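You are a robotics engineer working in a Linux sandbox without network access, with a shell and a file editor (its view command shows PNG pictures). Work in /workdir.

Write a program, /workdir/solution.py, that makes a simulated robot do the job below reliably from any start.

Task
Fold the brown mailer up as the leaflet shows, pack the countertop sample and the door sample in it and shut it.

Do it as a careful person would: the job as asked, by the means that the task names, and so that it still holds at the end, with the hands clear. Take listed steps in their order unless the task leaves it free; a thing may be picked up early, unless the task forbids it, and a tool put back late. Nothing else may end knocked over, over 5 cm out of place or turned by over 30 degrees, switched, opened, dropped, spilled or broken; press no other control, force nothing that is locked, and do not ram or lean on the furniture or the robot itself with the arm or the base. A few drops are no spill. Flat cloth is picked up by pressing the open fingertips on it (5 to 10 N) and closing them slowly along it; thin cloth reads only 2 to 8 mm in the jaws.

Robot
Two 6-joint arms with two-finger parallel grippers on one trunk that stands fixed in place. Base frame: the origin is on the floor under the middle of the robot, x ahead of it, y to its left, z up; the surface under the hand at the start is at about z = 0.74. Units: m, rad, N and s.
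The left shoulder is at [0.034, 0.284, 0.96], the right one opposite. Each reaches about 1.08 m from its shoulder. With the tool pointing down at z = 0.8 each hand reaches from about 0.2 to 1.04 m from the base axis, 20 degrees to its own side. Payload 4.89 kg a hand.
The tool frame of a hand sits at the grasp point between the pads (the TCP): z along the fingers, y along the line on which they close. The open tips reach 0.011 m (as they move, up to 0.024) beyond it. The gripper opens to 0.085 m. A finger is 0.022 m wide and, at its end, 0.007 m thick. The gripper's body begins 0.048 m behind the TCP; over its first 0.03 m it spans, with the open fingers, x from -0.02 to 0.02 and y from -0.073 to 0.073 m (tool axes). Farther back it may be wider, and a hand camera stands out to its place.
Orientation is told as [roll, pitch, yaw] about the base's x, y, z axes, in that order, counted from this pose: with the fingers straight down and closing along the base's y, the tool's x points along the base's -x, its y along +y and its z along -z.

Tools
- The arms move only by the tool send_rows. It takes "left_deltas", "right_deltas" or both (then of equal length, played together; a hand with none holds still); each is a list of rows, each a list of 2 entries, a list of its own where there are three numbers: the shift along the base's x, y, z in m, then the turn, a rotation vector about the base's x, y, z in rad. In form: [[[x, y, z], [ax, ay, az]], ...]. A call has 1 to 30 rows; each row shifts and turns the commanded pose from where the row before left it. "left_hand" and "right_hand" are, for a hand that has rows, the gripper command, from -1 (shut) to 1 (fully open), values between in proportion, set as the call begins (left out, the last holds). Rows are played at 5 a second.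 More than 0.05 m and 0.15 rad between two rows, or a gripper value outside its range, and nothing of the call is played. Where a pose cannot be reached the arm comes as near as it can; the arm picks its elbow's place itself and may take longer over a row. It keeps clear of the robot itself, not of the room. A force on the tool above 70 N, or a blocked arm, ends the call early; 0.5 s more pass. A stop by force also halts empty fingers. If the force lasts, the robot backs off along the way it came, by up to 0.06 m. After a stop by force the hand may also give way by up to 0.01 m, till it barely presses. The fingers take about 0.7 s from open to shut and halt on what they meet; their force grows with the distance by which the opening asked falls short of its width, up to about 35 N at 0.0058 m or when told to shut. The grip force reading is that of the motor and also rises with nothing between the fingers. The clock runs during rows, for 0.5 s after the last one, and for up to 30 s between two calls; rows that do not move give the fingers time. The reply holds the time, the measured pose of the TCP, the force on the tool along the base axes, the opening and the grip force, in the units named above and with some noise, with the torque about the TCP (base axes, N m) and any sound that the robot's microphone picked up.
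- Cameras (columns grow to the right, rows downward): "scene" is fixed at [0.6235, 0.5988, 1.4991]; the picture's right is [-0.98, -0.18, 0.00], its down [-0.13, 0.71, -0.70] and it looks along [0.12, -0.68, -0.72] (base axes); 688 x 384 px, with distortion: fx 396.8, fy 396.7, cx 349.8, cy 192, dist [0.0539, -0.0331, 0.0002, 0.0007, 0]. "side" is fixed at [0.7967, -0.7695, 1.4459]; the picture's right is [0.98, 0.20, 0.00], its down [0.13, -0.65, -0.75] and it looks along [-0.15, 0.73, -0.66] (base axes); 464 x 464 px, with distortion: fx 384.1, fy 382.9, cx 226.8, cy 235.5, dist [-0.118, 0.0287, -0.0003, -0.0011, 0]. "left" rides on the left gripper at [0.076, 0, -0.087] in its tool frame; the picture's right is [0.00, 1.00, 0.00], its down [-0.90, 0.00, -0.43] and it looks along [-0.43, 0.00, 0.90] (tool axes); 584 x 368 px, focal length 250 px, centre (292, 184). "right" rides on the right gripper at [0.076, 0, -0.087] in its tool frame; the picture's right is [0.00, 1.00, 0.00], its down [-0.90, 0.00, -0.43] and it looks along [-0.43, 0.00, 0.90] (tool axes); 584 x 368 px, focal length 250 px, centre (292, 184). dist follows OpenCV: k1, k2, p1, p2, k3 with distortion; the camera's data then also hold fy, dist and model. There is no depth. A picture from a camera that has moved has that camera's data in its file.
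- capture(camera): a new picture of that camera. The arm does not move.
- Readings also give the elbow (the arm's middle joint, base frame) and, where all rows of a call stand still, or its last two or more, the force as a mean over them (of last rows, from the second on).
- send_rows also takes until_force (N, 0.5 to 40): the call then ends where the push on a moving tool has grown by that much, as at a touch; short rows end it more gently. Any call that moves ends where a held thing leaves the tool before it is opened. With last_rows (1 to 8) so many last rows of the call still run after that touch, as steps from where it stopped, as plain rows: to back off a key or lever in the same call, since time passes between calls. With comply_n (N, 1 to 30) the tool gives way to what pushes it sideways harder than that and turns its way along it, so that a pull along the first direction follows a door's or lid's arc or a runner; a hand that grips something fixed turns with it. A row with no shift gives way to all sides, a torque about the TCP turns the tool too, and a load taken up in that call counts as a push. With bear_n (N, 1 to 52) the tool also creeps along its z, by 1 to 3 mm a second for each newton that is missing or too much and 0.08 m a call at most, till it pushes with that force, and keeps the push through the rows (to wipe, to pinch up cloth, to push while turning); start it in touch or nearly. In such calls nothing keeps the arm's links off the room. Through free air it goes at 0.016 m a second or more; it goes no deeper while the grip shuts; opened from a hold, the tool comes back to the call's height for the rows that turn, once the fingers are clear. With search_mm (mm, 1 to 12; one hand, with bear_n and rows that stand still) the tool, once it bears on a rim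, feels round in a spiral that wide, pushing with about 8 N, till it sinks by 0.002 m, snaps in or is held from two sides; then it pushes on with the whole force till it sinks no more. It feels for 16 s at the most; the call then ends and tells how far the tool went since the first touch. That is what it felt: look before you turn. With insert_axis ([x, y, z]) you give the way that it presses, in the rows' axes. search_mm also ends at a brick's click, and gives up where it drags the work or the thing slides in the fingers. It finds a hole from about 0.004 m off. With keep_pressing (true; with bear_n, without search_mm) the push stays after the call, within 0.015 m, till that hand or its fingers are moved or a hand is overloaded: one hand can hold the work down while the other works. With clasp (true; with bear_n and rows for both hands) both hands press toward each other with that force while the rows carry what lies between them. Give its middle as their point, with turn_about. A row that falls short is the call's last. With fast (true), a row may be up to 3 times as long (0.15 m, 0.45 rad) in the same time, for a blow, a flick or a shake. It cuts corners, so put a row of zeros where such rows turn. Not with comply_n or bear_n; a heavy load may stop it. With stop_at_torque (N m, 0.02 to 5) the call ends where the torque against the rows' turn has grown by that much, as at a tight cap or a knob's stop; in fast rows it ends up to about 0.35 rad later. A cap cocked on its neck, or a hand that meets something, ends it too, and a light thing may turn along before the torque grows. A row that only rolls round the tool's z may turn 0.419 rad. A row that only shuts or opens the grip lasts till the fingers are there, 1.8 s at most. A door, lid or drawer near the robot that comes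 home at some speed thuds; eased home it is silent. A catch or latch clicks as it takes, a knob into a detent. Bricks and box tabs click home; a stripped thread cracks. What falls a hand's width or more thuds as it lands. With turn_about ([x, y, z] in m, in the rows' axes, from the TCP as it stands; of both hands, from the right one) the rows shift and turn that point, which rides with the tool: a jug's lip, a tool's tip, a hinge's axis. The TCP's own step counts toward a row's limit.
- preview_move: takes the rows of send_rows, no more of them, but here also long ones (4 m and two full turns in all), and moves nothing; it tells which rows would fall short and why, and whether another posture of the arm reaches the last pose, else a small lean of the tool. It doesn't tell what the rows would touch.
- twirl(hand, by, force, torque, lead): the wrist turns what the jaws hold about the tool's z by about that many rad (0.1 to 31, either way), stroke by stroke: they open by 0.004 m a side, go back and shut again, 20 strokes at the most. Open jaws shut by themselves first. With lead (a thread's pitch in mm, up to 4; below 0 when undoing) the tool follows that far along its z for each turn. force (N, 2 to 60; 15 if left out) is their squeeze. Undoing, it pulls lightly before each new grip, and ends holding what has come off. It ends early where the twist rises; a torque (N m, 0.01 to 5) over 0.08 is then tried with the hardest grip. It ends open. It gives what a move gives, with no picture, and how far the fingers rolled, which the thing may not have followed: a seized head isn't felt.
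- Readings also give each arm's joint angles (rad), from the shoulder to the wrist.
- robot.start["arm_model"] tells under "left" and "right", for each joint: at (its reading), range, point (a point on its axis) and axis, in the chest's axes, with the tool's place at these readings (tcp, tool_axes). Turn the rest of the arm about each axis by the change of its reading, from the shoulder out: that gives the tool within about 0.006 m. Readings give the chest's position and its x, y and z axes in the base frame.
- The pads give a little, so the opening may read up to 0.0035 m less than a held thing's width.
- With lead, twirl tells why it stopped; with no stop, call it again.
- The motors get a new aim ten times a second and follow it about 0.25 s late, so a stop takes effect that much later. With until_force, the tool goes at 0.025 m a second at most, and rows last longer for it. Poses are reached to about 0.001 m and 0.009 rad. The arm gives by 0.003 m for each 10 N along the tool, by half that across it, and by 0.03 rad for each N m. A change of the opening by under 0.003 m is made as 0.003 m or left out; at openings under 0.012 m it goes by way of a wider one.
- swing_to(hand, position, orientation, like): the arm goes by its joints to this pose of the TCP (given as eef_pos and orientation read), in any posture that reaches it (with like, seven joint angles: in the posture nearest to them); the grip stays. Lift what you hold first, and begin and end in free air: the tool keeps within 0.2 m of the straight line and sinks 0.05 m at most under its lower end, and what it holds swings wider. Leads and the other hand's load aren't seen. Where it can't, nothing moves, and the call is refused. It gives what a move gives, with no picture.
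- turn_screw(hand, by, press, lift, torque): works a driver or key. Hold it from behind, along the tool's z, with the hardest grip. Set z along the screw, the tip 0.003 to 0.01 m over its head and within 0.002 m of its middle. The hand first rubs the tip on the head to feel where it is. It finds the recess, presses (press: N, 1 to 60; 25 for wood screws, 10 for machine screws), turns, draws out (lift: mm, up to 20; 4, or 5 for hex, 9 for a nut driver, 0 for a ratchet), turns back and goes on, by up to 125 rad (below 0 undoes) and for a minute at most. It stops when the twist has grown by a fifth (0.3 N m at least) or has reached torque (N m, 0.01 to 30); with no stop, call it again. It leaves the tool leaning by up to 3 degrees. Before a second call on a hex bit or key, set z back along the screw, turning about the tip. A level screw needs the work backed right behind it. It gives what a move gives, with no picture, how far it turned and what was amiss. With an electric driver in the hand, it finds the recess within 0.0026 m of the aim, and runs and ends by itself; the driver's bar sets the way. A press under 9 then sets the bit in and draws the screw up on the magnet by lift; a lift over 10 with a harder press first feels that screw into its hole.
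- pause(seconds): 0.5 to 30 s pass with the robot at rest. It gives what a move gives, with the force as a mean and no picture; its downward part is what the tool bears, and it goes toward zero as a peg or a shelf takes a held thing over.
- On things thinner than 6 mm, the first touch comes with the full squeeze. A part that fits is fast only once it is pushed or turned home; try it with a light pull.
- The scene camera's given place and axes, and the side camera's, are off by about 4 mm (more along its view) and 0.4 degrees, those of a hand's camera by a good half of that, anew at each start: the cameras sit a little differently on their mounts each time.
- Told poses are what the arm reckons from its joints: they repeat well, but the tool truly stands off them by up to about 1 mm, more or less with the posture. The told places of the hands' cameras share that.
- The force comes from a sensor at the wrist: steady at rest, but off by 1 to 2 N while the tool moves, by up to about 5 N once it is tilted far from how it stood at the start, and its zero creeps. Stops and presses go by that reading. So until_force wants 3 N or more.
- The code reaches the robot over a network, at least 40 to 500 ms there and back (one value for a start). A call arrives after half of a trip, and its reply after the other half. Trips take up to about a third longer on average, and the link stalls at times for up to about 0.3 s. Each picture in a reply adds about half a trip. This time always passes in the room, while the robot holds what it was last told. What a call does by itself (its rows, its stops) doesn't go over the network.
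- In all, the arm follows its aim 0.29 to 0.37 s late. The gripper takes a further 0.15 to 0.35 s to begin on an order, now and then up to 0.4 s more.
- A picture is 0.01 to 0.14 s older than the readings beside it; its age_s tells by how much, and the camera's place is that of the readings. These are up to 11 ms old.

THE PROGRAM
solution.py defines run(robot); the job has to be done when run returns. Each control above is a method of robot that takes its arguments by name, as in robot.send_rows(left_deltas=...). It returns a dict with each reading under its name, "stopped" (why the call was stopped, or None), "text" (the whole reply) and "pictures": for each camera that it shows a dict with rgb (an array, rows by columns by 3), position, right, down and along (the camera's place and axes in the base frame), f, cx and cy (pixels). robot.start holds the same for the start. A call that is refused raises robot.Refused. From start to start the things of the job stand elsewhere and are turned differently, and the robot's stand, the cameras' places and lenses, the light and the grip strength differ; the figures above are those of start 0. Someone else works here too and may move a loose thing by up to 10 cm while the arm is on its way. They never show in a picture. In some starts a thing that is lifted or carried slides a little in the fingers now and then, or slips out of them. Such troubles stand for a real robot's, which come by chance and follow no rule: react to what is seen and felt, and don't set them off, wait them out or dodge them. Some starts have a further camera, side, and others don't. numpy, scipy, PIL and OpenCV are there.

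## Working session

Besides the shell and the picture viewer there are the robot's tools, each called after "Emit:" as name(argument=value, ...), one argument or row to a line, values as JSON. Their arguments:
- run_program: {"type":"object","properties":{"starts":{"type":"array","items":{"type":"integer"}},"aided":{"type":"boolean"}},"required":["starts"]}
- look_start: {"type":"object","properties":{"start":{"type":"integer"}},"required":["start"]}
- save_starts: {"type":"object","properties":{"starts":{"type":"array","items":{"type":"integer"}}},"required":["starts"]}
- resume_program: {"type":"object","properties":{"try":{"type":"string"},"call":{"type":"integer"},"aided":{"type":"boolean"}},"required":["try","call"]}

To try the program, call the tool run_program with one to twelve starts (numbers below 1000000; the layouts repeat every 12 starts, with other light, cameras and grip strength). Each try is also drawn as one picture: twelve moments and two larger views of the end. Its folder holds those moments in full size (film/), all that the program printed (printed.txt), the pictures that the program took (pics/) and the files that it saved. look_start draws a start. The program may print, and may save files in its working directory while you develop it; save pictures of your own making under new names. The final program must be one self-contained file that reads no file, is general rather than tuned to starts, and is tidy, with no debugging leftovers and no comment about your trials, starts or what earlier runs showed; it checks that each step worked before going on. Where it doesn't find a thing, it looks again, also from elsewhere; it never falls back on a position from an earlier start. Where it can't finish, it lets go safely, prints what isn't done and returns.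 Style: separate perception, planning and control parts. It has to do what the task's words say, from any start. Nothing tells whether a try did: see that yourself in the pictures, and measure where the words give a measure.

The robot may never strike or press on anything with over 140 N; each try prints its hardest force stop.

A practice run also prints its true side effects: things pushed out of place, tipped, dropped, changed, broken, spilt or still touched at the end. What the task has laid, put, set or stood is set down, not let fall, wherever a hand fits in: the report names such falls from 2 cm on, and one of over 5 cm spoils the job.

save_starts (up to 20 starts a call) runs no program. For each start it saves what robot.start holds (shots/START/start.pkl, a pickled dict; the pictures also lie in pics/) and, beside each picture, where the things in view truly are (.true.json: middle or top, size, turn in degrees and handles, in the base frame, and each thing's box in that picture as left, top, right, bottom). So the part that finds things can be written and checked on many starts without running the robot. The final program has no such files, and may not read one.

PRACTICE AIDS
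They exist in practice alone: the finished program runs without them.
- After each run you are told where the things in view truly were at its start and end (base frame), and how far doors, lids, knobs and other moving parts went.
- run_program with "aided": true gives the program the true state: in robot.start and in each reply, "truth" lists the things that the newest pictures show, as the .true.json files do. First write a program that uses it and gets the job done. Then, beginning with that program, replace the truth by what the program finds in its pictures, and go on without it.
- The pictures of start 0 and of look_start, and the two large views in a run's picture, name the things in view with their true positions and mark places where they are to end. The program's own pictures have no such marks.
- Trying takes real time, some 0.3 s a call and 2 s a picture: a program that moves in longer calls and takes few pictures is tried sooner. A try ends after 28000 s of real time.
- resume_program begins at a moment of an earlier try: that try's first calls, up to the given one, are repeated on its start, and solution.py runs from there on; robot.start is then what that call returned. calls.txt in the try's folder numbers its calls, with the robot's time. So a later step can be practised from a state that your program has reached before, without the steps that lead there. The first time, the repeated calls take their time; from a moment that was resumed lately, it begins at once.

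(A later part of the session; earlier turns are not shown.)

Emit:
run_program(
  starts=[81,83,74,75],
  aided=true,
)

```text
start 81: the program ran to its end; ended at 514 s after 250 calls; force stops 0; side effects: none; picture: runs/049_start81/film.png
truly, at the start (base frame, m): brown mailer middle [0.673, 0.078, 0.741], turned -111.0 degrees; countertop sample middle [0.686, -0.335, 0.749], turned -99.0 degrees; brown mailer inside top [0.677, 0.077, 0.743], turned -111.0 degrees; door sample middle [0.839, -0.309, 0.749], turned 146.0 degrees; filter bowl middle [0.69, -0.6, 0.846], turned -90.0 degrees; brown mailer left front ear middle [0.63, 0.225, 0.741], turned to -0.0 degrees (shut 90.0, open 0.0); brown mailer left outer wall middle [0.72, 0.201, 0.741], turned to 0.0 degrees (shut 90.0, open 0.0); brown mailer left wall top middle [0.732, 0.234, 0.741], turned to 0.0 degrees (shut 90.0, open 0.0); brown mailer front wall middle [0.586, 0.111, 0.741], turned to 0.0 degrees (shut 90.0, open 0.0); brown mailer left inner wall middle [0.745, 0.267, 0.741], turned to 0.0 degrees (shut 90.0, open 0.0); white insert cup middle [0.595, 0.41, 0.773], turned -92.0 degrees; teal insert cup middle [0.682, 0.41, 0.773], turned -84.0 degrees; brown mailer left back ear middle [0.803, 0.16, 0.741], turned to 0.0 degrees (shut 90.0, open 0.0); teal insert cup middle [0.769, 0.41, 0.773], turned -96.0 degrees; brown mailer back wall middle [0.761, 0.045, 0.741], turned to -0.0 degrees (shut 90.0, open 0.0); brown mailer right front ear middle [0.543, -0.004, 0.741], turned to -0.0 degrees (shut 90.0, open 0.0)
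truly, at the end (base frame, m): brown mailer middle [0.546, -0.009, 0.741], turned -91.0 degrees; countertop sample middle [0.686, -0.335, 0.749], turned -99.0 degrees; brown mailer inside top [0.55, -0.009, 0.743], turned -91.0 degrees; door sample middle [0.839, -0.309, 0.749], turned 146.0 degrees; brown mailer right lid wing middle [0.609, -0.121, 0.867], turned to 0.0 degrees (shut 90.0, open 0.0); brown mailer tuck flap middle [0.612, -0.01, 0.955], turned to 1.0 degrees (shut 90.0, open 0.0); brown mailer left lid wing middle [0.612, 0.101, 0.867], turned to 1.1 degrees (shut 90.0, open 0.0); brown mailer left wall top middle [0.547, 0.086, 0.807], turned to 79.0 degrees (shut 90.0, open 0.0); brown mailer lid middle [0.61, -0.01, 0.866], turned to 0.4 degrees (shut 90.0, open 0.0); brown mailer right front ear middle [0.508, -0.104, 0.775], turned to 87.7 degrees (shut 90.0, open 0.0); brown mailer left front ear middle [0.511, 0.087, 0.775], turned to 89.5 degrees (shut 90.0, open 0.0); brown mailer left inner wall middle [0.547, 0.083, 0.776], turned to 100.3 degrees (shut 90.0, open 0.0); brown mailer left outer wall middle [0.547, 0.09, 0.774], turned to 89.7 degrees (shut 90.0, open 0.0); brown mailer right back ear middle [0.579, -0.107, 0.773], turned to 85.0 degrees (shut 90.0, open 0.0); brown mailer left back ear middle [0.582, 0.086, 0.773], turned to 89.5 degrees (shut 90.0, open 0.0); brown mailer front wall middle [0.482, -0.008, 0.774], turned to 86.0 degrees (shut 90.0, open 0.0)
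truly, parts that move: brown mailer left front ear turns from 90 (shut) to 0 (open) degrees: -0 at the start, -37.6 to 172 on the way, 89.5 at the end; brown mailer left outer wall turns from 90 (shut) to 0 (open) degrees: 0 at the start, -0.1 to 90.4 on the way, 89.7 at the end; brown mailer left wall top turns from 90 (shut) to 0 (open) degrees: 0 at the start, -0.9 to 99.5 on the way, 79 at the end; brown mailer front wall turns from 90 (shut) to 0 (open) degrees: 0 at the start, -1.4 to 152 on the way, 86 at the end; brown mailer left inner wall turns from 90 (shut) to 0 (open) degrees: 0 at the start, 0 to 100.8 on the way, 100.3 at the end; brown mailer left back ear turns from 90 (shut) to 0 (open) degrees: 0 at the start, -71 to 167.4 on the way, 89.5 at the end; brown mailer back wall turns from 90 (shut) to 0 (open) degrees: -0 at the start, -1 to 161.4 on the way, 88.3 at the end; brown mailer right front ear turns from 90 (shut) to 0 (open) degrees: -0 at the start, -37.6 to 169.3 on the way, 87.7 at the end
roll the left side wall in: the side wall was not between the fingers
roll the left side wall in: the side wall was not between the fingers
roll the left side wall in: the side wall was not between the fingers
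Stopped: could not roll the left side wall in.
Not done: roll the left side; roll the right side; slide the box onto the table; pack the samples; shut the lid.

start 83: the program ran to its end; ended at 746 s after 417 calls; force stops 0; side effects: none; picture: runs/049_start83/film.png
truly, at the start (base frame, m): brown mailer middle [0.634, 0.04, 0.741], turned -104.0 degrees; countertop sample middle [0.724, -0.299, 0.749], turned -53.0 degrees; brown mailer inside top [0.637, 0.04, 0.743], turned -104.0 degrees; door sample middle [0.805, -0.187, 0.749], turned 177.0 degrees; brown mailer left outer wall middle [0.666, 0.168, 0.741], turned to 0.0 degrees (shut 90.0, open 0.0); brown mailer left wall top middle [0.674, 0.202, 0.741], turned to 0.0 degrees (shut 90.0, open 0.0); brown mailer left front ear middle [0.574, 0.182, 0.741], turned to -0.0 degrees (shut 90.0, open 0.0); brown mailer left inner wall middle [0.683, 0.237, 0.741], turned to 0.0 degrees (shut 90.0, open 0.0); brown mailer left back ear middle [0.753, 0.137, 0.741], turned to 0.0 degrees (shut 90.0, open 0.0); brown mailer front wall middle [0.543, 0.063, 0.741], turned to 0.0 degrees (shut 90.0, open 0.0); brown mailer back wall middle [0.725, 0.017, 0.741], turned to -0.0 degrees (shut 90.0, open 0.0); brown mailer left lid wing middle [0.842, 0.103, 0.741], turned to 0.0 degrees (shut 90.0, open 0.0); white insert cup middle [0.595, 0.41, 0.773], turned -92.0 degrees; teal insert cup middle [0.682, 0.41, 0.773], turned -84.0 degrees; brown mailer lid middle [0.814, -0.005, 0.741], turned to -0.0 degrees (shut 90.0, open 0.0); brown mailer right front ear middle [0.514, -0.056, 0.741], turned to -0.0 degrees (shut 90.0, open 0.0)
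truly, at the end (base frame, m): brown mailer middle [0.656, -0.018, 0.741], turned -89.0 degrees; countertop sample middle [0.658, 0.04, 0.752], turned 0.0 degrees; brown mailer left wall top middle [0.655, 0.077, 0.806], turned to 91.3 degrees (shut 90.0, open 0.0); brown mailer right wall top middle [0.658, -0.113, 0.806], turned to 93.0 degrees (shut 90.0, open 0.0); brown mailer left front ear middle [0.62, 0.077, 0.773], turned to 89.5 degrees (shut 90.0, open 0.0); brown mailer right lid wing middle [0.658, -0.105, 0.78], turned to 89.1 degrees (shut 90.0, open 0.0); brown mailer left lid wing middle [0.655, 0.069, 0.78], turned to 89.1 degrees (shut 90.0, open 0.0); brown mailer right outer wall middle [0.658, -0.116, 0.774], turned to 89.6 degrees (shut 90.0, open 0.0); brown mailer left outer wall middle [0.655, 0.081, 0.774], turned to 89.6 degrees (shut 90.0, open 0.0); brown mailer right inner wall middle [0.658, -0.109, 0.774], turned to 86.4 degrees (shut 90.0, open 0.0); brown mailer left inner wall middle [0.655, 0.073, 0.774], turned to 88.1 degrees (shut 90.0, open 0.0); brown mailer lid middle [0.657, -0.018, 0.804], turned to 91.1 degrees (shut 90.0, open 0.0); brown mailer left back ear middle [0.688, 0.078, 0.772], turned to 89.6 degrees (shut 90.0, open 0.0); brown mailer front wall middle [0.594, -0.019, 0.774], turned to 89.2 degrees (shut 90.0, open 0.0); brown mailer tuck flap middle [0.597, -0.019, 0.773], turned to 88.5 degrees (shut 90.0, open 0.0); brown mailer back wall middle [0.717, -0.017, 0.774], turned to 91.1 degrees (shut 90.0, open 0.0)
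truly, parts that move: brown mailer left outer wall turns from 90 (shut) to 0 (open) degrees: 0 at the start, -0.1 to 90.4 on the way, 89.6 at the end; brown mailer left wall top turns from 90 (shut) to 0 (open) degrees: 0 at the start, -0.8 to 99.2 on the way, 91.3 at the end; brown mailer left front ear turns from 90 (shut) to 0 (open) degrees: -0 at the start, -34.9 to 172 on the way, 89.5 at the end; brown mailer left inner wall turns from 90 (shut) to 0 (open) degrees: 0 at the start, 0 to 99.3 on the way, 88.1 at the end; brown mailer left back ear turns from 90 (shut) to 0 (open) degrees: 0 at the start, -64.6 to 167.4 on the way, 89.6 at the end; brown mailer front wall turns from 90 (shut) to 0 (open) degrees: 0 at the start, -1.5 to 151.4 on the way, 89.2 at the end; brown mailer back wall turns from 90 (shut) to 0 (open) degrees: -0 at the start, -1.1 to 159.9 on the way, 91.1 at the end; brown mailer left lid wing turns from 90 (shut) to 0 (open) degrees: 0 at the start, 0 to 92.2 on the way, 89.1 at the end
roll the left side wall in: the side wall was not between the fingers
roll the right side wall in: the side wall was not between the fingers
The mailer is folded, packed and shut.

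start 74: the program ran to its end; ended at 770 s after 466 calls; force stops 0; side effects: none; picture: runs/049_start74/film.png
truly, at the start (base frame, m): brown mailer middle [0.663, 0.123, 0.741], turned -80.0 degrees; countertop sample middle [0.578, -0.113, 0.749], turned -73.0 degrees; brown mailer inside top [0.667, 0.124, 0.743], turned -80.0 degrees; door sample middle [0.655, -0.234, 0.749], turned -27.0 degrees; brown mailer right front ear middle [0.593, -0.013, 0.741], turned to -0.0 degrees (shut 90.0, open 0.0); brown mailer right inner wall middle [0.698, -0.076, 0.741], turned to 0.0 degrees (shut 90.0, open 0.0); brown mailer right wall top middle [0.692, -0.041, 0.741], turned to 0.0 degrees (shut 90.0, open 0.0); brown mailer left wall top middle [0.635, 0.288, 0.741], turned to 0.0 degrees (shut 90.0, open 0.0); brown mailer left outer wall middle [0.641, 0.253, 0.741], turned to 0.0 degrees (shut 90.0, open 0.0); brown mailer right outer wall middle [0.686, -0.006, 0.741], turned to 0.0 degrees (shut 90.0, open 0.0); brown mailer left inner wall middle [0.629, 0.323, 0.741], turned to 0.0 degrees (shut 90.0, open 0.0); brown mailer left back ear middle [0.734, 0.26, 0.741], turned to 0.0 degrees (shut 90.0, open 0.0); brown mailer left front ear middle [0.551, 0.228, 0.741], turned to -0.0 degrees (shut 90.0, open 0.0); filter bowl middle [0.69, -0.5, 0.846], turned -90.0 degrees; brown mailer back wall middle [0.756, 0.14, 0.741], turned to -0.0 degrees (shut 90.0, open 0.0); brown mailer left lid wing middle [0.829, 0.265, 0.741], turned to 0.0 degrees (shut 90.0, open 0.0)
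truly, at the end (base frame, m): brown mailer middle [0.655, 0.065, 0.741], turned -90.0 degrees; countertop sample middle [0.656, 0.124, 0.752], turned 0.0 degrees; brown mailer inside top [0.659, 0.065, 0.743], turned -90.0 degrees; door sample middle [0.654, 0.042, 0.752], turned -1.0 degrees; brown mailer right wall top middle [0.655, -0.03, 0.806], turned to 92.6 degrees (shut 90.0, open 0.0); brown mailer left wall top middle [0.656, 0.16, 0.806], turned to 93.8 degrees (shut 90.0, open 0.0); brown mailer left front ear middle [0.622, 0.16, 0.773], turned to 89.5 degrees (shut 90.0, open 0.0); brown mailer right front ear middle [0.62, -0.03, 0.773], turned to 89.5 degrees (shut 90.0, open 0.0); brown mailer right lid wing middle [0.655, -0.022, 0.78], turned to 89.1 degrees (shut 90.0, open 0.0); brown mailer left lid wing middle [0.657, 0.152, 0.78], turned to 89.1 degrees (shut 90.0, open 0.0); brown mailer right outer wall middle [0.654, -0.033, 0.774], turned to 89.6 degrees (shut 90.0, open 0.0); brown mailer left outer wall middle [0.656, 0.164, 0.774], turned to 89.6 degrees (shut 90.0, open 0.0); brown mailer right inner wall middle [0.655, -0.026, 0.774], turned to 86.8 degrees (shut 90.0, open 0.0); brown mailer left inner wall middle [0.656, 0.156, 0.774], turned to 85.6 degrees (shut 90.0, open 0.0); brown mailer lid middle [0.656, 0.065, 0.804], turned to 91.1 degrees (shut 90.0, open 0.0); brown mailer right back ear middle [0.688, -0.03, 0.772], turned to 89.6 degrees (shut 90.0, open 0.0)
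truly, parts that move: brown mailer right front ear turns from 90 (shut) to 0 (open) degrees: -0 at the start, -37.1 to 167.1 on the way, 89.5 at the end; brown mailer right inner wall turns from 90 (shut) to 0 (open) degrees: 0 at the start, 0 to 99.1 on the way, 86.8 at the end; brown mailer right wall top turns from 90 (shut) to 0 (open) degrees: 0 at the start, -0.8 to 99.7 on the way, 92.6 at the end; brown mailer left wall top turns from 90 (shut) to 0 (open) degrees: 0 at the start, -1 to 98.8 on the way, 93.8 at the end; brown mailer left outer wall turns from 90 (shut) to 0 (open) degrees: 0 at the start, -0.1 to 90.4 on the way, 89.6 at the end; brown mailer right outer wall turns from 90 (shut) to 0 (open) degrees: 0 at the start, 0 to 90.4 on the way, 89.6 at the end; brown mailer left inner wall turns from 90 (shut) to 0 (open) degrees: 0 at the start, 0 to 99.7 on the way, 85.6 at the end; brown mailer left back ear turns from 90 (shut) to 0 (open) degrees: 0 at the start, -61.7 to 167.9 on the way, 89.6 at the end
roll the left side wall in: the side wall was not between the fingers
roll the right side wall in: the side wall was not between the fingers
pack the countertop sample: the sample has slipped out of the fingers
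pack the countertop sample: the sample has slipped out of the fingers
The mailer is folded, packed and shut.

start 75: the program ran to its end; ended at 684 s after 416 calls; force stops 0; side effects: none; picture: runs/049_start75/film.png
truly, at the start (base frame, m): brown mailer middle [0.728, 0.086, 0.741], turned -40.0 degrees; countertop sample middle [0.751, -0.197, 0.749], turned -36.0 degrees; brown mailer inside top [0.731, 0.089, 0.743], turned -40.0 degrees; door sample middle [0.71, -0.304, 0.749], turned 4.0 degrees; brown mailer left back ear middle [0.694, 0.236, 0.741], turned to 0.0 degrees (shut 90.0, open 0.0); brown mailer left inner wall middle [0.574, 0.216, 0.741], turned to 0.0 degrees (shut 90.0, open 0.0); brown mailer left wall top middle [0.601, 0.194, 0.741], turned to 0.0 degrees (shut 90.0, open 0.0); white insert cup middle [0.595, 0.41, 0.773], turned -92.0 degrees; brown mailer left outer wall middle [0.628, 0.171, 0.741], turned to 0.0 degrees (shut 90.0, open 0.0); teal insert cup middle [0.682, 0.41, 0.773], turned -84.0 degrees; brown mailer left lid wing middle [0.764, 0.301, 0.741], turned to 0.0 degrees (shut 90.0, open 0.0); teal insert cup middle [0.769, 0.41, 0.773], turned -96.0 degrees; brown mailer left front ear middle [0.575, 0.094, 0.741], turned to -0.0 degrees (shut 90.0, open 0.0); brown mailer back wall middle [0.789, 0.158, 0.741], turned to -0.0 degrees (shut 90.0, open 0.0); brown mailer lid middle [0.848, 0.228, 0.741], turned to -0.0 degrees (shut 90.0, open 0.0); walnut rest bar middle [0.725, 0.49, 0.757], turned 0.0 degrees
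truly, at the end (base frame, m): brown mailer middle [0.655, -0.017, 0.741], turned -89.0 degrees; brown mailer inside top [0.659, -0.017, 0.743], turned -89.0 degrees; brown mailer left wall top middle [0.654, 0.079, 0.806], turned to 90.5 degrees (shut 90.0, open 0.0); brown mailer right wall top middle [0.656, -0.112, 0.806], turned to 92.1 degrees (shut 90.0, open 0.0); brown mailer left front ear middle [0.619, 0.078, 0.773], turned to 89.5 degrees (shut 90.0, open 0.0); brown mailer right front ear middle [0.621, -0.112, 0.773], turned to 89.5 degrees (shut 90.0, open 0.0); brown mailer left lid wing middle [0.654, 0.071, 0.78], turned to 89.1 degrees (shut 90.0, open 0.0); brown mailer right lid wing middle [0.656, -0.104, 0.78], turned to 88.7 degrees (shut 90.0, open 0.0); brown mailer left outer wall middle [0.654, 0.082, 0.774], turned to 89.6 degrees (shut 90.0, open 0.0); brown mailer left inner wall middle [0.654, 0.075, 0.774], turned to 88.9 degrees (shut 90.0, open 0.0); brown mailer right outer wall middle [0.656, -0.115, 0.774], turned to 89.6 degrees (shut 90.0, open 0.0); brown mailer right inner wall middle [0.656, -0.108, 0.774], turned to 87.7 degrees (shut 90.0, open 0.0); brown mailer lid middle [0.655, -0.017, 0.804], turned to 91.0 degrees (shut 90.0, open 0.0); brown mailer left back ear middle [0.687, 0.079, 0.772], turned to 89.6 degrees (shut 90.0, open 0.0); brown mailer right back ear middle [0.689, -0.111, 0.772], turned to 89.6 degrees (shut 90.0, open 0.0); brown mailer front wall middle [0.593, -0.017, 0.774], turned to 89.2 degrees (shut 90.0, open 0.0)
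truly, parts that move: brown mailer left back ear turns from 90 (shut) to 0 (open) degrees: 0 at the start, -55.9 to 167.9 on the way, 89.6 at the end; brown mailer left inner wall turns from 90 (shut) to 0 (open) degrees: 0 at the start, 0 to 100.5 on the way, 88.9 at the end; brown mailer left wall top turns from 90 (shut) to 0 (open) degrees: 0 at the start, -0.9 to 98 on the way, 90.5 at the end; brown mailer left outer wall turns from 90 (shut) to 0 (open) degrees: 0 at the start, -0.1 to 90.5 on the way, 89.6 at the end; brown mailer left lid wing turns from 90 (shut) to 0 (open) degrees: 0 at the start, 0 to 92.5 on the way, 89.1 at the end; brown mailer left front ear turns from 90 (shut) to 0 (open) degrees: -0 at the start, -34.5 to 172 on the way, 89.5 at the end; brown mailer back wall turns from 90 (shut) to 0 (open) degrees: -0 at the start, -1 to 157.4 on the way, 91.2 at the end; brown mailer lid turns from 90 (shut) to 0 (open) degrees: -0 at the start, -0 to 91.1 on the way, 91 at the end
roll the left side wall in: the side wall was not between the fingers
roll the right side wall in: the side wall was not between the fingers
The mailer is folded, packed and shut.
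```

```bash
cd /workdir && grep -E "squeeze_side|seat_tabs|!!|roll_side" runs/049_start83/log.txt | cut -c1-200 | head -60; echo; grep -E "squeeze_side|seat_tabs|!!|LOOK|err" runs/049_start81/log.txt | tail -48 | cut -c1-200
```

```text
183 340s roll_side: l [-59 277 80] F[3 2 0] o46 |
184 343s roll_side: l [-59 278 -39] F[3 2 1] o46 |
185 344s roll_side: l [-59 242 -40] F[3 3 1] o46 |
186 347s roll_side: l [-4 135 93] F[2 3 0] o46 | Low=83 Lwt=5 Liw=5
187 350s roll_side: l [-3 97 84] F[1 3 2] o46 | LBe=90 Low=90 Lwt=61 Liw=10
191 357s roll_side: l [-3 83 55] F[0 0 3] o46 | Lwt=99 Liw=32
192 358s squeeze_side: l [0 80 47] F[0 -1 2] o46 | Liw=41
193 360s squeeze_side: l [0 83 46] F[0 -1 2] o36 | Liw=48
194 362s squeeze_side: l [0 89 45] F[0 -2 3] o25 | Liw=61
195 364s squeeze_side: l [0 92 45] F[0 -3 7] o22 | Lwt=92 Liw=72 brown@[546 -13 741 -90 0]
196 366s squeeze_side: l [0 92 45] F[-6 -3 33] o22 | Lwt=89 Liw=75
197 369s squeeze_side: l [1 93 47] F[0 -1 0] o85 | Lwt=80 Liw=99 brown@[547 -17 741 -90 0]
198 371s squeeze_side: l [-1 95 131] F[0 -1 0] o85 |
!! roll the left side wall in: the side wall was not between the fingers
215 398s roll_side: l [-3 180 133] F[2 2 0] o46 |
216 400s roll_side: l [-4 130 73] F[2 2 0] o46 |
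217 404s roll_side: l [-4 85 65] F[0 0 0] o46 |
221 410s roll_side: l [-3 82 54] F[0 0 0] o46 |
222 412s squeeze_side: l [0 79 45] F[0 0 1] o46 |
223 413s squeeze_side: l [0 82 44] F[0 0 0] o36 |
224 415s squeeze_side: l [-1 88 44] F[0 -1 0] o24 | brown@[546 -21 742 -90 0]
225 416s squeeze_side: l [0 92 42] F[0 -1 0] o16 |
226 418s squeeze_side: l [0 92 42] F[-7 -3 26] o9 |
227 421s squeeze_side: l [0 92 42] F[-8 0 33] o9 |
228 424s squeeze_side: l [0 92 42] F[0 -1 0] o85 |
229 426s squeeze_side: l [-1 94 128] F[0 0 0] o85 |
230 427s seat_tabs: l [5 92 134] F[0 0 0] o0 |
231 429s seat_tabs: l [5 92 97] F[0 0 0] o0 |
232 432s seat_tabs: l [5 91 91] F[-6 0 26] o0 | Lwt=92 Liw=88
233 433s seat_tabs: l [5 92 116] F[-1 0 -1] o0 |
243 449s roll_side: r [-65 -277 80] F[1 -3 0] o46 |
244 450s roll_side: r [-65 -277 -39] F[0 -3 0] o46 |
245 452s roll_side: r [-64 -241 -40] F[1 -4 0] o46 |
246 455s roll_side: r [-4 -134 92] F[0 -4 -1] o46 | RFe=89 Row=83 Rwt=5 Riw=5 brown@[548 -20 741 -90 0]
247 458s roll_side: r [-3 -97 88] F[-2 -7 11] o47 | Row=90 Rwt=56 Riw=8
251 465s roll_side: r [-3 -82 54] F[1 0 2] o46 | Rwt=100 Riw=32
252 466s squeeze_side: r [0 -79 45] F[0 0 0] o46 | Riw=42
253 468s squeeze_side: r [0 -83 44] F[1 0 -1] o27 | Riw=59 brown@[547 -17 742 -89 0]
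254 469s squeeze_side: r [0 -87 44] F[1 0 1] o25 | Riw=62 brown@[548 -21 741 -89 0]
255 471s squeeze_side: r [1 -91 45] F[1 3 8] o22 | Rwt=89 Riw=76
256 473s squeeze_side: r [1 -92 45] F[-8 0 35] o20 | Rwt=85 Riw=82
257 477s squeeze_side: r [1 -93 47] F[1 -1 -1] o85 | Rwt=80 Riw=99 brown@[548 -18 741 -89 0]
258 478s squeeze_side: r [0 -94 130] F[1 -1 -2] o85 |
!! roll the right side wall in: the side wall was not between the fingers
275 504s roll_side: r [-3 -181 134] F[0 -3 -2] o46 |
276 507s roll_side: r [-4 -131 73] F[0 -3 -1] o46 |
277 511s roll_side: r [-3 -85 64] F[1 -1 -1] o46 |
281 517s roll_side: r [-2 -83 53] F[1 -1 -1] o46 |
282 518s squeeze_side: r [1 -79 45] F[1 -1 -1] o46 |
283 519s squeeze_side: r [1 -83 45] F[1 0 0] o36 | brown@[547 -16 741 -89 0]
284 521s squeeze_side: r [1 -88 44] F[1 -1 -1] o24 |
285 522s squeeze_side: r [0 -92 43] F[1 -1 -1] o16 |
286 524s squeeze_side: r [1 -93 41] F[-6 1 23] o9 |
287 527s squeeze_side: r [1 -93 41] F[-5 -1 30] o9 |
288 530s squeeze_side: r [1 -93 41] F[0 0 -1] o85 |
289 531s squeeze_side: r [1 -94 128] F[1 -1 -1] o85 |
290 533s seat_tabs: r [5 -92 134] F[1 -1 -1] o0 |
291 534s seat_tabs: r [5 -92 96] F[1 -1 0] o0 |
292 537s seat_tabs: r [5 -91 91] F[-6 0 25] o0 | Rwt=94 Riw=86
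293 539s seat_tabs: r [5 -92 115] F[1 -1 -1] o0 |

   LOOK 0.1s [543.1 -17.6] -0.1 
   err [-0.9  0.4] -0.1 
   LOOK 0.4s [540.4 -17.8] -0.4 Bw=56
   err [-1.6  0.2] -0.4 
   LOOK 0.3s [541.2 -18.5] 1.5 Fw=47 Bw=55
   err [-1.8  0.6] -0.5 
   LOOK 0.6s [539.9 -18.6] 1.9 Fw=46 Bw=92 LBe=-34 RBe=-33
   err [-1.1 -0.6] -0.1 
   LOOK 0.6s [542.2 -18.6] 2.7 Fw=84 Bw=92 LBe=-34 LFe=-17 RBe=-34 RFe=-17
   err [-0.8  0.4] -0.3 
   LOOK 1.5s [541. -19.] 2.7 Fw=73 Bw=82 LBe=-34 LFe=-17 RBe=86 RFe=89
   err [-1.   0.1] -0.3 
   LOOK 1.1s [539.9 -19.4] 2.6 Fw=69 Bw=75 LBe=85 LFe=88 RBe=85 RFe=88
   err [-1.1 -0.4] -0.4 
   LOOK 0.5s [541.2 -18.2] 0.2 Fw=86 Bw=90 LBe=85 LFe=88 RBe=85 RFe=88
   err [-0.8 -0.2] 0.2 
173 371s squeeze_side: l [0 79 48] F[-1 -1 2] o46 | Liw=39
174 373s squeeze_side: l [0 82 47] F[-1 0 2] o37 | Liw=46
175 375s squeeze_side: l [0 88 46] F[-1 -1 3] o25 | Liw=60
176 377s squeeze_side: l [0 92 46] F[0 -1 4] o24 | Lwt=97 Liw=65 brown@[542 -15 741 -90 0]
177 379s squeeze_side: l [1 92 46] F[-9 -2 34] o23 | Lwt=94 Liw=69
178 384s squeeze_side: l [1 92 46] F[0 0 0] o85 | LFe=89 Low=85 Lwt=74 Liw=54
179 385s squeeze_side: l [-1 94 132] F[0 0 -1] o85 | Low=52 Lwt=58 Liw=41 brown@[543 -12 741 -90 0]
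!! roll the left side wall in: the side wall was not between the fingers
   LOOK 1.2s [541.7 -11.7] -0.2 Fw=85 Bw=90 LBe=85 LFe=88 Low=50 Lwt=40 Liw=61 RBe=85 RFe=88
   err [-1.3  0.3] -0.2 Lwt=40(58) Liw=61(41)
202 427s squeeze_side: l [0 80 46] F[-1 0 1] o47 | Lwt=80
203 428s squeeze_side: l [0 82 45] F[-1 0 1] o36 | Low=88 Lwt=86 Liw=64
204 430s squeeze_side: l [0 89 44] F[0 0 0] o24 | Lwt=91 Liw=72
205 432s squeeze_side: l [0 91 45] F[-1 -2 7] o20 | Lwt=84 Liw=82
206 434s squeeze_side: l [0 92 45] F[-7 -1 33] o19 | Lwt=81 Liw=87
207 437s squeeze_side: l [1 92 45] F[-1 0 0] o85 | Low=85 Lwt=69 Liw=60 brown@[544 -8 741 -91 0]
208 439s squeeze_side: l [0 94 130] F[-1 0 0] o85 | Low=52 Lwt=58 Liw=50
!! roll the left side wall in: the side wall was not between the fingers
   LOOK 0.5s [543.   -6.5] -0.8 Fw=84 Bw=90 LBe=85 LFe=88 Low=50 Lwt=46 Liw=64 RBe=85 RFe=87
   err [-1.   0.4] 0.2 Lwt=46(58) Liw=64(50)
232 482s squeeze_side: l [0 79 46] F[0 0 1] o46 | Lwt=73 Liw=69
233 484s squeeze_side: l [0 82 46] F[-1 0 0] o36 | Low=88 Lwt=78 Liw=72
234 486s squeeze_side: l [1 88 45] F[0 0 0] o24 | Lwt=85 Liw=78 brown@[545 -7 742 -91 0]
235 488s squeeze_side: l [1 92 44] F[-2 -1 5] o19 | Lwt=80 Liw=89
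236 491s squeeze_side: l [1 93 44] F[-8 -1 32] o15 | Lwt=73 Liw=101
237 494s squeeze_side: l [1 93 44] F[-1 0 0] o85 | Lwt=79 brown@[546 -9 741 -91 0]
238 496s squeeze_side: l [0 94 131] F[-1 0 0] o85 |
!! roll the left side wall in: the side wall was not between the fingers
   LOOK 1.0s [545.2  -8.6] -1.1 Fw=85 Bw=89 LBe=85 LFe=88 Low=79 Lwt=71 Liw=95 RBe=84 RFe=87
   err [-0.8  0.4] -0.1 LBe=85(90) Low=79(90) Lwt=71(79) Liw=95(100)
!! Stopped: could not roll the left side wall in.
!! Not done: roll the left side; roll the right side; slide the box onto the table; pack the samples; shut the lid.
```

```bash
cd /workdir && grep -n -A62 "def roll_side" /tmp/src_041/4_control.py; grep -E "roll_side|seat_tabs|!!" runs/040_start4*/log.txt | cut -c1-200 | head -50; ls runs | grep -E "^04[0-7]"
```

```text
332:    def roll_side(self, box, hand):
333-        """Lift the side flap with one finger, then wrap it over the ears between both."""
334-        arms, side, opening = self.arms, SIDE[hand], 46
335-
336-        def upper_finger(u, v, z, R):
337-            toward = R[:, 1] * (1 if R[1, 1] * side < 0 else -1)
338-            return box.tips_at(vec(u, side * v, z) - toward * (opening + FINGER_THICKNESS) / 2, R, opening)
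339-
340-        def lift(angle):
341-            R = pointing(-side * np.interp(angle, (35, 80), (72, 90)), np.interp(angle, (60, 90), (22, 15)),
342-                         -side * 90)
343-            radius = np.interp(angle, (0, 90), (117, 112))
344-            u = np.interp(angle, (35, 85), (edge_u(self.table, box, side * 225) - 26, -3))
345-            return upper_finger(u, HALF_V + radius * cos(angle) + 4 * sin(angle),
346-                                CARD / 2 + radius * sin(angle) - 4 * cos(angle), R)
347-
348-        def wrap_over(v, z):
349-            dip = max(15, np.degrees(np.arcsin(min(1, (102 - v) / 49.5))))
350-            return upper_finger(-3, v, z, pointing(-side * 90, dip, -side * 90))
351-
352-        def astride(v, z, width):
353-            return box.tips_at((0, side * v, z), DOWN, width)
354-
355-        arms.move(hand, box.shifted(lift(-10), 0, side * 36, 120), opening=opening)
356-        arms.move(hand, box.shifted(lift(-10), 0, side * 36, 0))
357-        arms.move(hand, lift(-10), step=20)
358-        arms.move(hand, *[lift(angle) for angle in np.linspace(0, 88, 9)])
359-        arms.move(hand, *[wrap_over(*p) for p in ((93, 111), (85, 108), (77, 102), (70, 96), (65, 89), (61, 81))],
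360-                  turn=5)
361-        self.unpin_base(box, hand)
362-        arms.move(hand, *[wrap_over(*p) for p in ((58, 70), (56, 60), (54, 50), (53, 36))], step=8, turn=5)
363-        arms.move(hand, astride(79, 24, opening), step=10)
364-        arms.move(hand, astride(82, 7, 36), opening=36, step=4)
365-        arms.move(hand, astride(88, 7, 36), opening=24, step=2)
366-        arms.move(hand, astride(94, 7, 0), opening=0, step=2)
367-        if not 6 < arms.opening(hand) < 14:
368-            raise Trouble("the side wall is not between the fingers")
369-        arms.press(hand, 30, rows=10)
370-        arms.grip({hand: 28})
371-        arms.settle(hand)
372-        self.shift(box, hand, 0, 0, 90)
373-        arms.settle(hand)
374-
375-    def seat_tabs(self, box, hand):
376-        """Press on the wall's top till its tabs are in their slots."""
377-        def over(z):
378-            return box.tips_at((5, SIDE[hand] * 92, z), DOWN)
379-
380-        self.arms.move(hand, over(95), opening=0)
381-        self.arms.move(hand, over(72), step=8)
382-        self.arms.press(hand, 25, rows=10)
383-        self.arms.lift_off(hand, 25)
384-
385-    def slide_box(self, box, goal):
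386-        """Take the mailer by its front wall, slide it and set the front and back wall upright."""
387-        def astride(place, wall, radius):
388-            return place.tips_at((-HALF_U - radius * cos(wall), 0, CARD / 2 + radius * sin(wall)),
389-                                 ry(wall - 90) @ rz(90) @ DOWN)
390-
391-        arms, wall = self.arms, box.folds["front wall"]
392-        self.stand_aside("left", box.origin, goal.origin)
393-        arms.move("right", astride(box, wall, 130), astride(box, wall, 85), opening=36)
394-        arms.move("right", astride(box, wall, 30), step=25)
040_start28
040_start29
040_start31
040_start34
041_start48
041_start49
041_start50
041_start51
041_start54
041_start56
041_start57
041_start59
042_start59
043_start59
044_start59
045_start59
046_start59
047_start59grep: runs/040_start4*/log.txt: No such file or directory
```

```bash
cd /workdir && grep -E "squeeze_side|roll_side|seat_tabs|!!" runs/045*/log.txt | cut -c1-200 | head -60; cat dev/x1.py; grep -n "heard" runs/049_start83/log.txt | head
```

```text
def run(robot):
    J=Practice(robot); J.robot.pause(seconds=0.5)
    J.box=Mailer((547.7,-27.1,J.box.origin[2]),0,{**J.box.folds,'front wall':85,'back wall':85,'left outer wall':91,'left wall top':89,'left inner wall':93})
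    J.look({'left outer wall':51,'left wall top':42,'left inner wall':64})
    J.roll_side('left'); J.roll_side('right')
211:212 393s pin_base: r [1 -33 27] F[-5 -3 34] o36 | Fw=88 heard: click, click
273:272 500s pin_base: l [1 32 27] F[-6 2 36] o36 | heard: click, click
```

```bash
cd /workdir && for r in 040_start28 040_start29; do grep -E "roll_side|seat_tabs|!!" runs/$r/log.txt | cut -c1-200 | sed -n '6,17p;23,40p'; echo; done; ls runs/045_start59; grep -v "^$" runs/045_start59/log.txt | cut -c1-200 | head -40
```

```text
187 354s roll_side: l [-2 82 56] F[-1 -1 2] o46 | Lwt=83 Liw=48 brown@[545 45 741 -90 0]
188 355s roll_side: l [0 79 48] F[0 -1 2] o46 | Lwt=88 Liw=53
189 356s roll_side: l [1 81 31] F[-1 -1 2] o37 | Bw=85 Lwt=91 Liw=64
190 358s roll_side: l [1 87 32] F[0 -2 3] o26 | LBe=90 Liw=74 brown@[546 47 741 -90 0]
191 359s roll_side: l [1 94 33] F[0 -1 0] o9 | Lwt=70 Liw=110 brown@[546 45 742 -90 0]
192 362s roll_side: l [1 94 30] F[-7 2 30] o9 | Bw=87 Lwt=82 Liw=98 heard: click, click
193 364s roll_side: l [2 93 30] F[0 -1 0] o28 |
194 366s roll_side: l [0 94 109] F[0 0 0] o28 |
195 367s seat_tabs: l [5 92 119] F[0 -1 -1] o0 |
196 369s seat_tabs: l [5 91 96] F[0 0 0] o0 |
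197 372s seat_tabs: l [5 91 91] F[-6 -1 26] o0 | Fw=88 Lwt=95 Liw=86
198 373s seat_tabs: l [5 92 115] F[0 -1 -1] o0 |
215 406s roll_side: r [-3 -83 55] F[0 0 4] o46 | Rwt=100 Riw=33
216 408s roll_side: r [0 -80 46] F[-1 1 2] o46 | Riw=43
217 409s roll_side: r [0 -83 30] F[0 0 2] o36 | Riw=56 brown@[547 45 741 -90 0]
218 412s roll_side: r [0 -89 31] F[0 0 3] o26 | Rwt=89 Riw=75
219 413s roll_side: r [1 -95 31] F[0 1 1] o9 | Rwt=73 Riw=107
220 416s roll_side: r [1 -95 31] F[-6 -3 27] o9 | Rwt=80 Riw=100 heard: click, click
221 420s roll_side: r [-1 -94 31] F[0 0 0] o28 |
222 421s roll_side: r [-1 -94 108] F[0 0 0] o28 |
223 423s seat_tabs: r [6 -92 120] F[0 0 -1] o0 |
224 424s seat_tabs: r [6 -92 96] F[0 0 0] o0 |
225 427s seat_tabs: r [6 -91 91] F[-6 -1 25] o0 | Bw=89 Rwt=94 Riw=86
226 429s seat_tabs: r [5 -92 115] F[-1 0 0] o0 |
!! The mailer is folded, packed and shut.

190 336s roll_side: l [-2 83 55] F[0 -1 3] o46 | LFe=90 Lwt=78 Liw=55
191 337s roll_side: l [1 80 46] F[0 -1 2] o46 | LBe=91 Liw=63
192 339s roll_side: l [1 82 30] F[0 0 1] o35 | Lwt=81 Liw=76
193 341s roll_side: l [1 88 31] F[0 0 1] o23 | Liw=85
194 342s roll_side: l [0 94 31] F[0 0 1] o9 | Lwt=70 Liw=110
195 345s roll_side: l [1 94 30] F[-8 2 28] o9 | Lwt=74 Liw=107
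196 347s roll_side: l [1 94 30] F[0 0 1] o28 |
197 348s roll_side: l [0 94 108] F[0 0 0] o28 |
198 350s seat_tabs: l [5 92 120] F[0 -1 0] o0 |
199 351s seat_tabs: l [6 92 96] F[0 0 0] o0 |
200 354s seat_tabs: l [6 91 91] F[-4 -1 24] o0 | Fw=88 Bw=88 Lwt=92 Liw=88 heard: click, click
201 356s seat_tabs: l [5 92 115] F[0 -1 0] o0 |
220 390s roll_side: r [-3 -83 55] F[0 1 3] o46 | Rwt=100 Riw=32
221 391s roll_side: r [0 -79 47] F[0 1 2] o46 | Riw=40
222 392s roll_side: r [0 -83 31] F[0 -1 4] o36 | Riw=56 brown@[596 65 741 -90 0]
223 395s roll_side: r [0 -89 31] F[-1 0 2] o18 | Rwt=74 Riw=99 brown@[596 68 742 -90 0]
224 397s roll_side: r [-1 -94 32] F[1 1 0] o9 | Rwt=70 Riw=110 brown@[596 66 743 -90 0]
225 400s roll_side: r [0 -94 30] F[-7 -4 30] o9 | Rwt=75 Riw=105
226 403s roll_side: r [0 -94 30] F[0 1 1] o28 | Riw=103 brown@[596 66 741 -90 0]
227 404s roll_side: r [-1 -95 106] F[1 0 0] o28 |
228 406s seat_tabs: r [6 -92 119] F[1 0 0] o0 |
229 407s seat_tabs: r [7 -92 97] F[1 0 0] o0 |
230 410s seat_tabs: r [6 -91 91] F[-3 -1 24] o0 | Rwt=94 Riw=86 heard: click, click
231 411s seat_tabs: r [6 -92 114] F[-1 0 0] o0 |
!! pack the door sample: the fingers missed the sample
!! The mailer is folded, packed and shut.

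calls.txt
film
film.png
log.txt
pics
printed.txt
rec.pkl
solution.py
185 374s None: l [6 81 46] F[-1 -1 1] o46 r [-25 -142 172] F[0 0 0] o34 | Fw=85 Bw=82 LBe=90 LFe=90 Low=88 Lwt=75 Liw=68 RBe=86 RFe=86
187 376s None: l [0 82 45] F[0 0 2] o36 | Liw=75 brown@[546 -27 741 -90 0]
Fw=85.0 Bw=82.4 LBe=91.1 LFe=89.7 Low=89.3 Lwt=74.5 Liw=75.3 foot v=59.23 z=13.93
188 378s None: l [0 89 44] F[-2 0 0] o24 | Liw=89
Fw=85.0 Bw=82.7 LBe=89.6 LFe=89.7 Low=89.0 Lwt=74.5 Liw=88.6 foot v=72.57 z=8.07
189 379s None: l [0 91 44] F[-2 -2 4] o16 | Liw=100
Fw=85.0 Bw=82.8 LBe=89.5 LFe=89.5 Low=89.4 Lwt=73.1 Liw=99.7 foot v=82.97 z=5.73
190 381s None: l [1 93 42] F[-6 0 25] o9 | Lwt=72 Liw=108 brown@[547 -29 741 -90 0]
Fw=85.0 Bw=83.2 LBe=89.6 LFe=89.6 Low=90.0 Lwt=71.8 Liw=108.3 foot v=90.99 z=5.24
191 384s None: l [2 93 35] F[-4 -1 26] o9 | Lwt=78 Liw=103
30 Fw=85.0 Bw=83.6 LBe=89.6 LFe=89.6 Low=90.0 Lwt=77.6 Liw=102.7 foot v=91.00 z=4.51
192 386s None: l [2 93 35] F[-1 0 0] o14 |
Fw=85.0 Bw=83.7 LBe=89.5 LFe=89.5 Low=89.7 Lwt=76.9 Liw=102.3 foot v=89.83 z=4.65
193 388s None: l [2 93 35] F[-1 0 0] o28 |
Fw=85.0 Bw=83.7 LBe=89.5 LFe=89.5 Low=89.7 Lwt=76.9 Liw=102.3 foot v=89.83 z=4.65
```

```bash
cd /workdir && for r in 042 043 044; do echo $r; grep -v "^$" runs/${r}_start59/log.txt | cut -c1-200 | head -24; done; tail -30 runs/045_start59/solution.py
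```

```text
042
185 387s None: l [12 93 119] F[0 0 0] o0 r [-25 -142 172] F[0 0 0] o34 | Fw=85 Bw=83 LBe=90 LFe=90 Low=90 Lwt=69 Liw=110 RFe=86
187 388s None: l [5 92 96] F[0 0 0] o0 | RBe=86
Fw=84.9 Bw=83.2 LBe=89.6 LFe=89.6 Low=89.9 Lwt=69.3 Liw=109.5
188 391s None: l [5 91 93] F[-6 2 25] o0 |
25 Fw=84.9 Bw=83.2 LBe=89.7 LFe=89.7 Low=90.1 Lwt=69.5 Liw=109.2
189 393s None: l [5 92 93] F[-8 1 34] o0 |
35 Fw=84.9 Bw=83.2 LBe=89.6 LFe=89.7 Low=90.0 Lwt=69.7 Liw=109.0
190 395s None: l [5 91 93] F[-8 2 42] o0 |
45 Fw=84.9 Bw=83.2 LBe=90.3 LFe=90.0 Low=90.4 Lwt=69.4 Liw=109.2
191 397s None: l [5 92 93] F[-4 0 20] o0 |
192 399s None: l [5 91 93] F[-3 4 20] o0 |
-2 Fw=84.9 Bw=83.2 LBe=90.7 LFe=90.7 Low=90.4 Lwt=69.0 Liw=109.5
193 400s None: l [6 90 93] F[-4 8 21] o0 | brown@[547 -29 741 -90 0]
-2 Fw=84.9 Bw=83.2 LBe=90.8 LFe=90.8 Low=90.5 Lwt=69.0 Liw=109.5
194 401s None: l [6 93 93] F[-3 -1 19] o0 | brown@[547 -29 744 -90 2]
6 Fw=84.9 Bw=83.2 LBe=89.5 LFe=89.6 Low=89.8 Lwt=69.8 Liw=108.7
195 403s None: l [6 95 93] F[-3 -1 19] o0 | brown@[548 -28 747 -90 3]
2 Fw=84.9 Bw=83.2 LBe=89.5 LFe=89.6 Low=89.8 Lwt=69.8 Liw=108.6
043
185 387s None: l [12 93 119] F[0 0 0] o0 r [-25 -142 172] F[0 0 0] o34 | Fw=85 Bw=83 LBe=90 LFe=90 Low=90 Lwt=69 Liw=110 RFe=86
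187 390s None: l [131 122 131] F[-2 -3 1] o0 | RBe=86
Fw=84.9 Bw=83.2 LBe=89.6 LFe=89.6 Low=89.9 Lwt=69.3 Liw=109.5
188 394s None: r [0 92 96] F[0 0 0] o0 |
Fw=84.9 Bw=83.2 LBe=89.6 LFe=89.6 Low=89.9 Lwt=69.3 Liw=109.5
189 396s None: r [0 92 93] F[-1 -1 6] o0 |
Fw=84.9 Bw=83.2 LBe=89.6 LFe=89.6 Low=89.9 Lwt=69.4 Liw=109.4
190 397s None: l [109 122 140] F[-2 -3 1] o0 |
80 Fw=84.9 Bw=83.2 LBe=89.6 LFe=89.6 Low=89.9 Lwt=69.4 Liw=109.3
191 398s None: l [100 123 142] F[-1 -4 1] o0 |
84 Fw=84.9 Bw=83.2 LBe=89.6 LFe=89.6 Low=89.9 Lwt=69.4 Liw=109.3
192 399s None: l [93 123 143] F[-1 -3 1] o0 | Bw=85
87 Fw=84.9 Bw=85.4 LBe=89.6 LFe=89.6 Low=89.9 Lwt=69.4 Liw=109.3
193 400s None: l [86 123 145] F[-1 -3 2] o0 | Bw=88 lid=2
90 Fw=84.9 Bw=88.0 LBe=89.6 LFe=89.6 Low=89.9 Lwt=69.4 Liw=109.3
194 401s None: l [81 122 144] F[-1 -4 1] o0 | Bw=90
92 Fw=84.9 Bw=90.2 LBe=89.6 LFe=89.6 Low=89.9 Lwt=69.4 Liw=109.3
195 404s None: r [0 92 93] F[-1 -1 14] o0 |
15 Fw=84.9 Bw=90.3 LBe=89.6 LFe=89.6 Low=89.9 Lwt=69.6 Liw=109.0
196 406s None: r [0 93 93] F[-3 -1 25] o0 |
25 Fw=84.9 Bw=90.3 LBe=89.6 LFe=89.6 Low=89.8 Lwt=69.8 Liw=108.7
044
185 387s None: l [12 93 119] F[0 0 0] o0 r [-25 -142 172] F[0 0 0] o34 | Fw=85 Bw=83 LBe=90 LFe=90 Low=90 Lwt=69 Liw=110 RFe=86
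187 388s None: l [0 94 119] F[0 0 1] o28 | RBe=86
Fw=84.9 Bw=83.2 LBe=89.6 LFe=89.6 Low=89.9 Lwt=69.3 Liw=109.5 foot v=89.67 z=5.58
188 390s None: l [0 94 46] F[-1 0 0] o28 |
Fw=84.9 Bw=83.2 LBe=89.6 LFe=89.6 Low=89.9 Lwt=69.3 Liw=109.5 foot v=89.67 z=5.58
189 392s None: l [0 94 46] F[-1 0 0] o18 |
18 Fw=84.9 Bw=83.2 LBe=89.6 LFe=89.6 Low=89.9 Lwt=69.3 Liw=109.5 foot v=89.67 z=5.58
190 394s None: l [0 94 46] F[-1 0 0] o14 |
14 Fw=84.9 Bw=83.2 LBe=89.6 LFe=89.6 Low=89.9 Lwt=69.3 Liw=109.5 foot v=89.67 z=5.58
191 396s None: l [0 94 46] F[-1 0 0] o9 |
0 Fw=84.9 Bw=83.2 LBe=89.6 LFe=89.6 Low=90.0 Lwt=69.4 Liw=110.6 foot v=90.98 z=5.54
192 398s None: l [0 94 46] F[-4 1 10] o9 |
10 Fw=84.9 Bw=83.2 LBe=89.6 LFe=89.6 Low=90.0 Lwt=69.4 Liw=110.6 foot v=90.98 z=5.54
193 400s None: l [0 94 46] F[-6 3 20] o9 |
20 Fw=84.9 Bw=83.2 LBe=89.6 LFe=89.6 Low=90.0 Lwt=69.5 Liw=110.6 foot v=91.08 z=5.53
194 402s None: l [0 94 46] F[-7 3 29] o9 |
30 Fw=84.9 Bw=83.2 LBe=89.6 LFe=89.6 Low=90.0 Lwt=69.5 Liw=110.5 foot v=90.97 z=5.53
195 404s None: l [1 94 46] F[-8 5 40] o9 |
40 Fw=84.9 Bw=83.2 LBe=89.9 LFe=89.8 Low=90.3 Lwt=69.6 Liw=110.4 foot v=90.95 z=5.48
196 406s None: l [2 94 46] F[-1 0 0] o14 | Lwt=67 Liw=106 brown@[548 -25 741 -90 0]
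Fw=84.9 Bw=83.2 LBe=89.5 LFe=89.5 Low=89.6 Lwt=66.9 Liw=106.4 foot v=83.79 z=6.37
197 408s None: l [2 94 47] F[-1 -1 1] o28 | Lwt=62 Liw=97 brown@[548 -22 741 -90 0]
Fw=84.9 Bw=83.2 LBe=89.3 LFe=89.4 Low=88.7 Lwt=62.5 Liw=97.1 foot v=69.60 z=10.96
        g = super().check_hold(grasp); self.held_err(g, 'same err' if g is grasp else 'SLIP %s err' % ((g.held.p - grasp.held.p) @ grasp.held.R)); return g
    def look_inside(self, name):
        super().look_inside(name); say('   INSIDE', self.packed, {n[:4]: (self.box.local(f.origin)[:2], round(wrap(f.yaw - self.box.yaw, 180))) for n, f in self.samples.items()})
    def stages(self):
        def wrapped(k, name, stage):
            def go():
                say('==', k, name, 'from call', self.robot.n); self.save(k); stage()
                if k == 0: say('   box', self.box.origin, self.box.yaw, 'edge', self.table.frame.origin, self.table.frame.yaw, self.table.touch, {n: (f.origin[:2], round(f.yaw)) for n, f in self.samples.items()}, 'span', free_span(self.table, self.box))
                if k == LAST_STAGE: self.save(k + 1)
            return name, go
        return [wrapped(k, *s) for k, s in enumerate(super().stages())][self.first:LAST_STAGE + 1]

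def run(robot):
    try: Practice(robot).run()
    except Exception: say(_tb.format_exc()); raise
def raw(): 
    f=_true_folds(); b=Mailer((0,0,0),0,f); R,t=b.placements()['left inner wall']; p=R@vec(0,233,1.4)+t
    return ' '.join('%s=%.1f'%(_short(n),f[n]) for n in f if n.startswith('left') and 'wing' not in n or n in WALLS.values())+' foot v=%.2f z=%.2f'%(p[1],p[2])
def run(robot):
    J=Practice(robot); a=J.arms; J.robot.pause(seconds=0.5); a.picture('right'); box=Mailer((545.5,-27.3,740),0); J.box=box; S=J.skills
    def astride(v,z,w): return box.tips_at((0,v,z),DOWN,w)
    h='left'
    a.move(h,astride(82,22,36),opening=36,step=4); say(raw())
    a.move(h,astride(88,20,24),opening=24,step=2); say(raw())
    a.move(h,astride(92,18,16),opening=16,step=2); say(raw())
    a.move(h,astride(94,7,0),opening=0,step=2); say(raw())
    for n in (30,):
        a.press(h,n,rows=10); say(n,raw())
    a.grip({h:14}); say(raw())
    a.grip({h:28}); say(raw())
```

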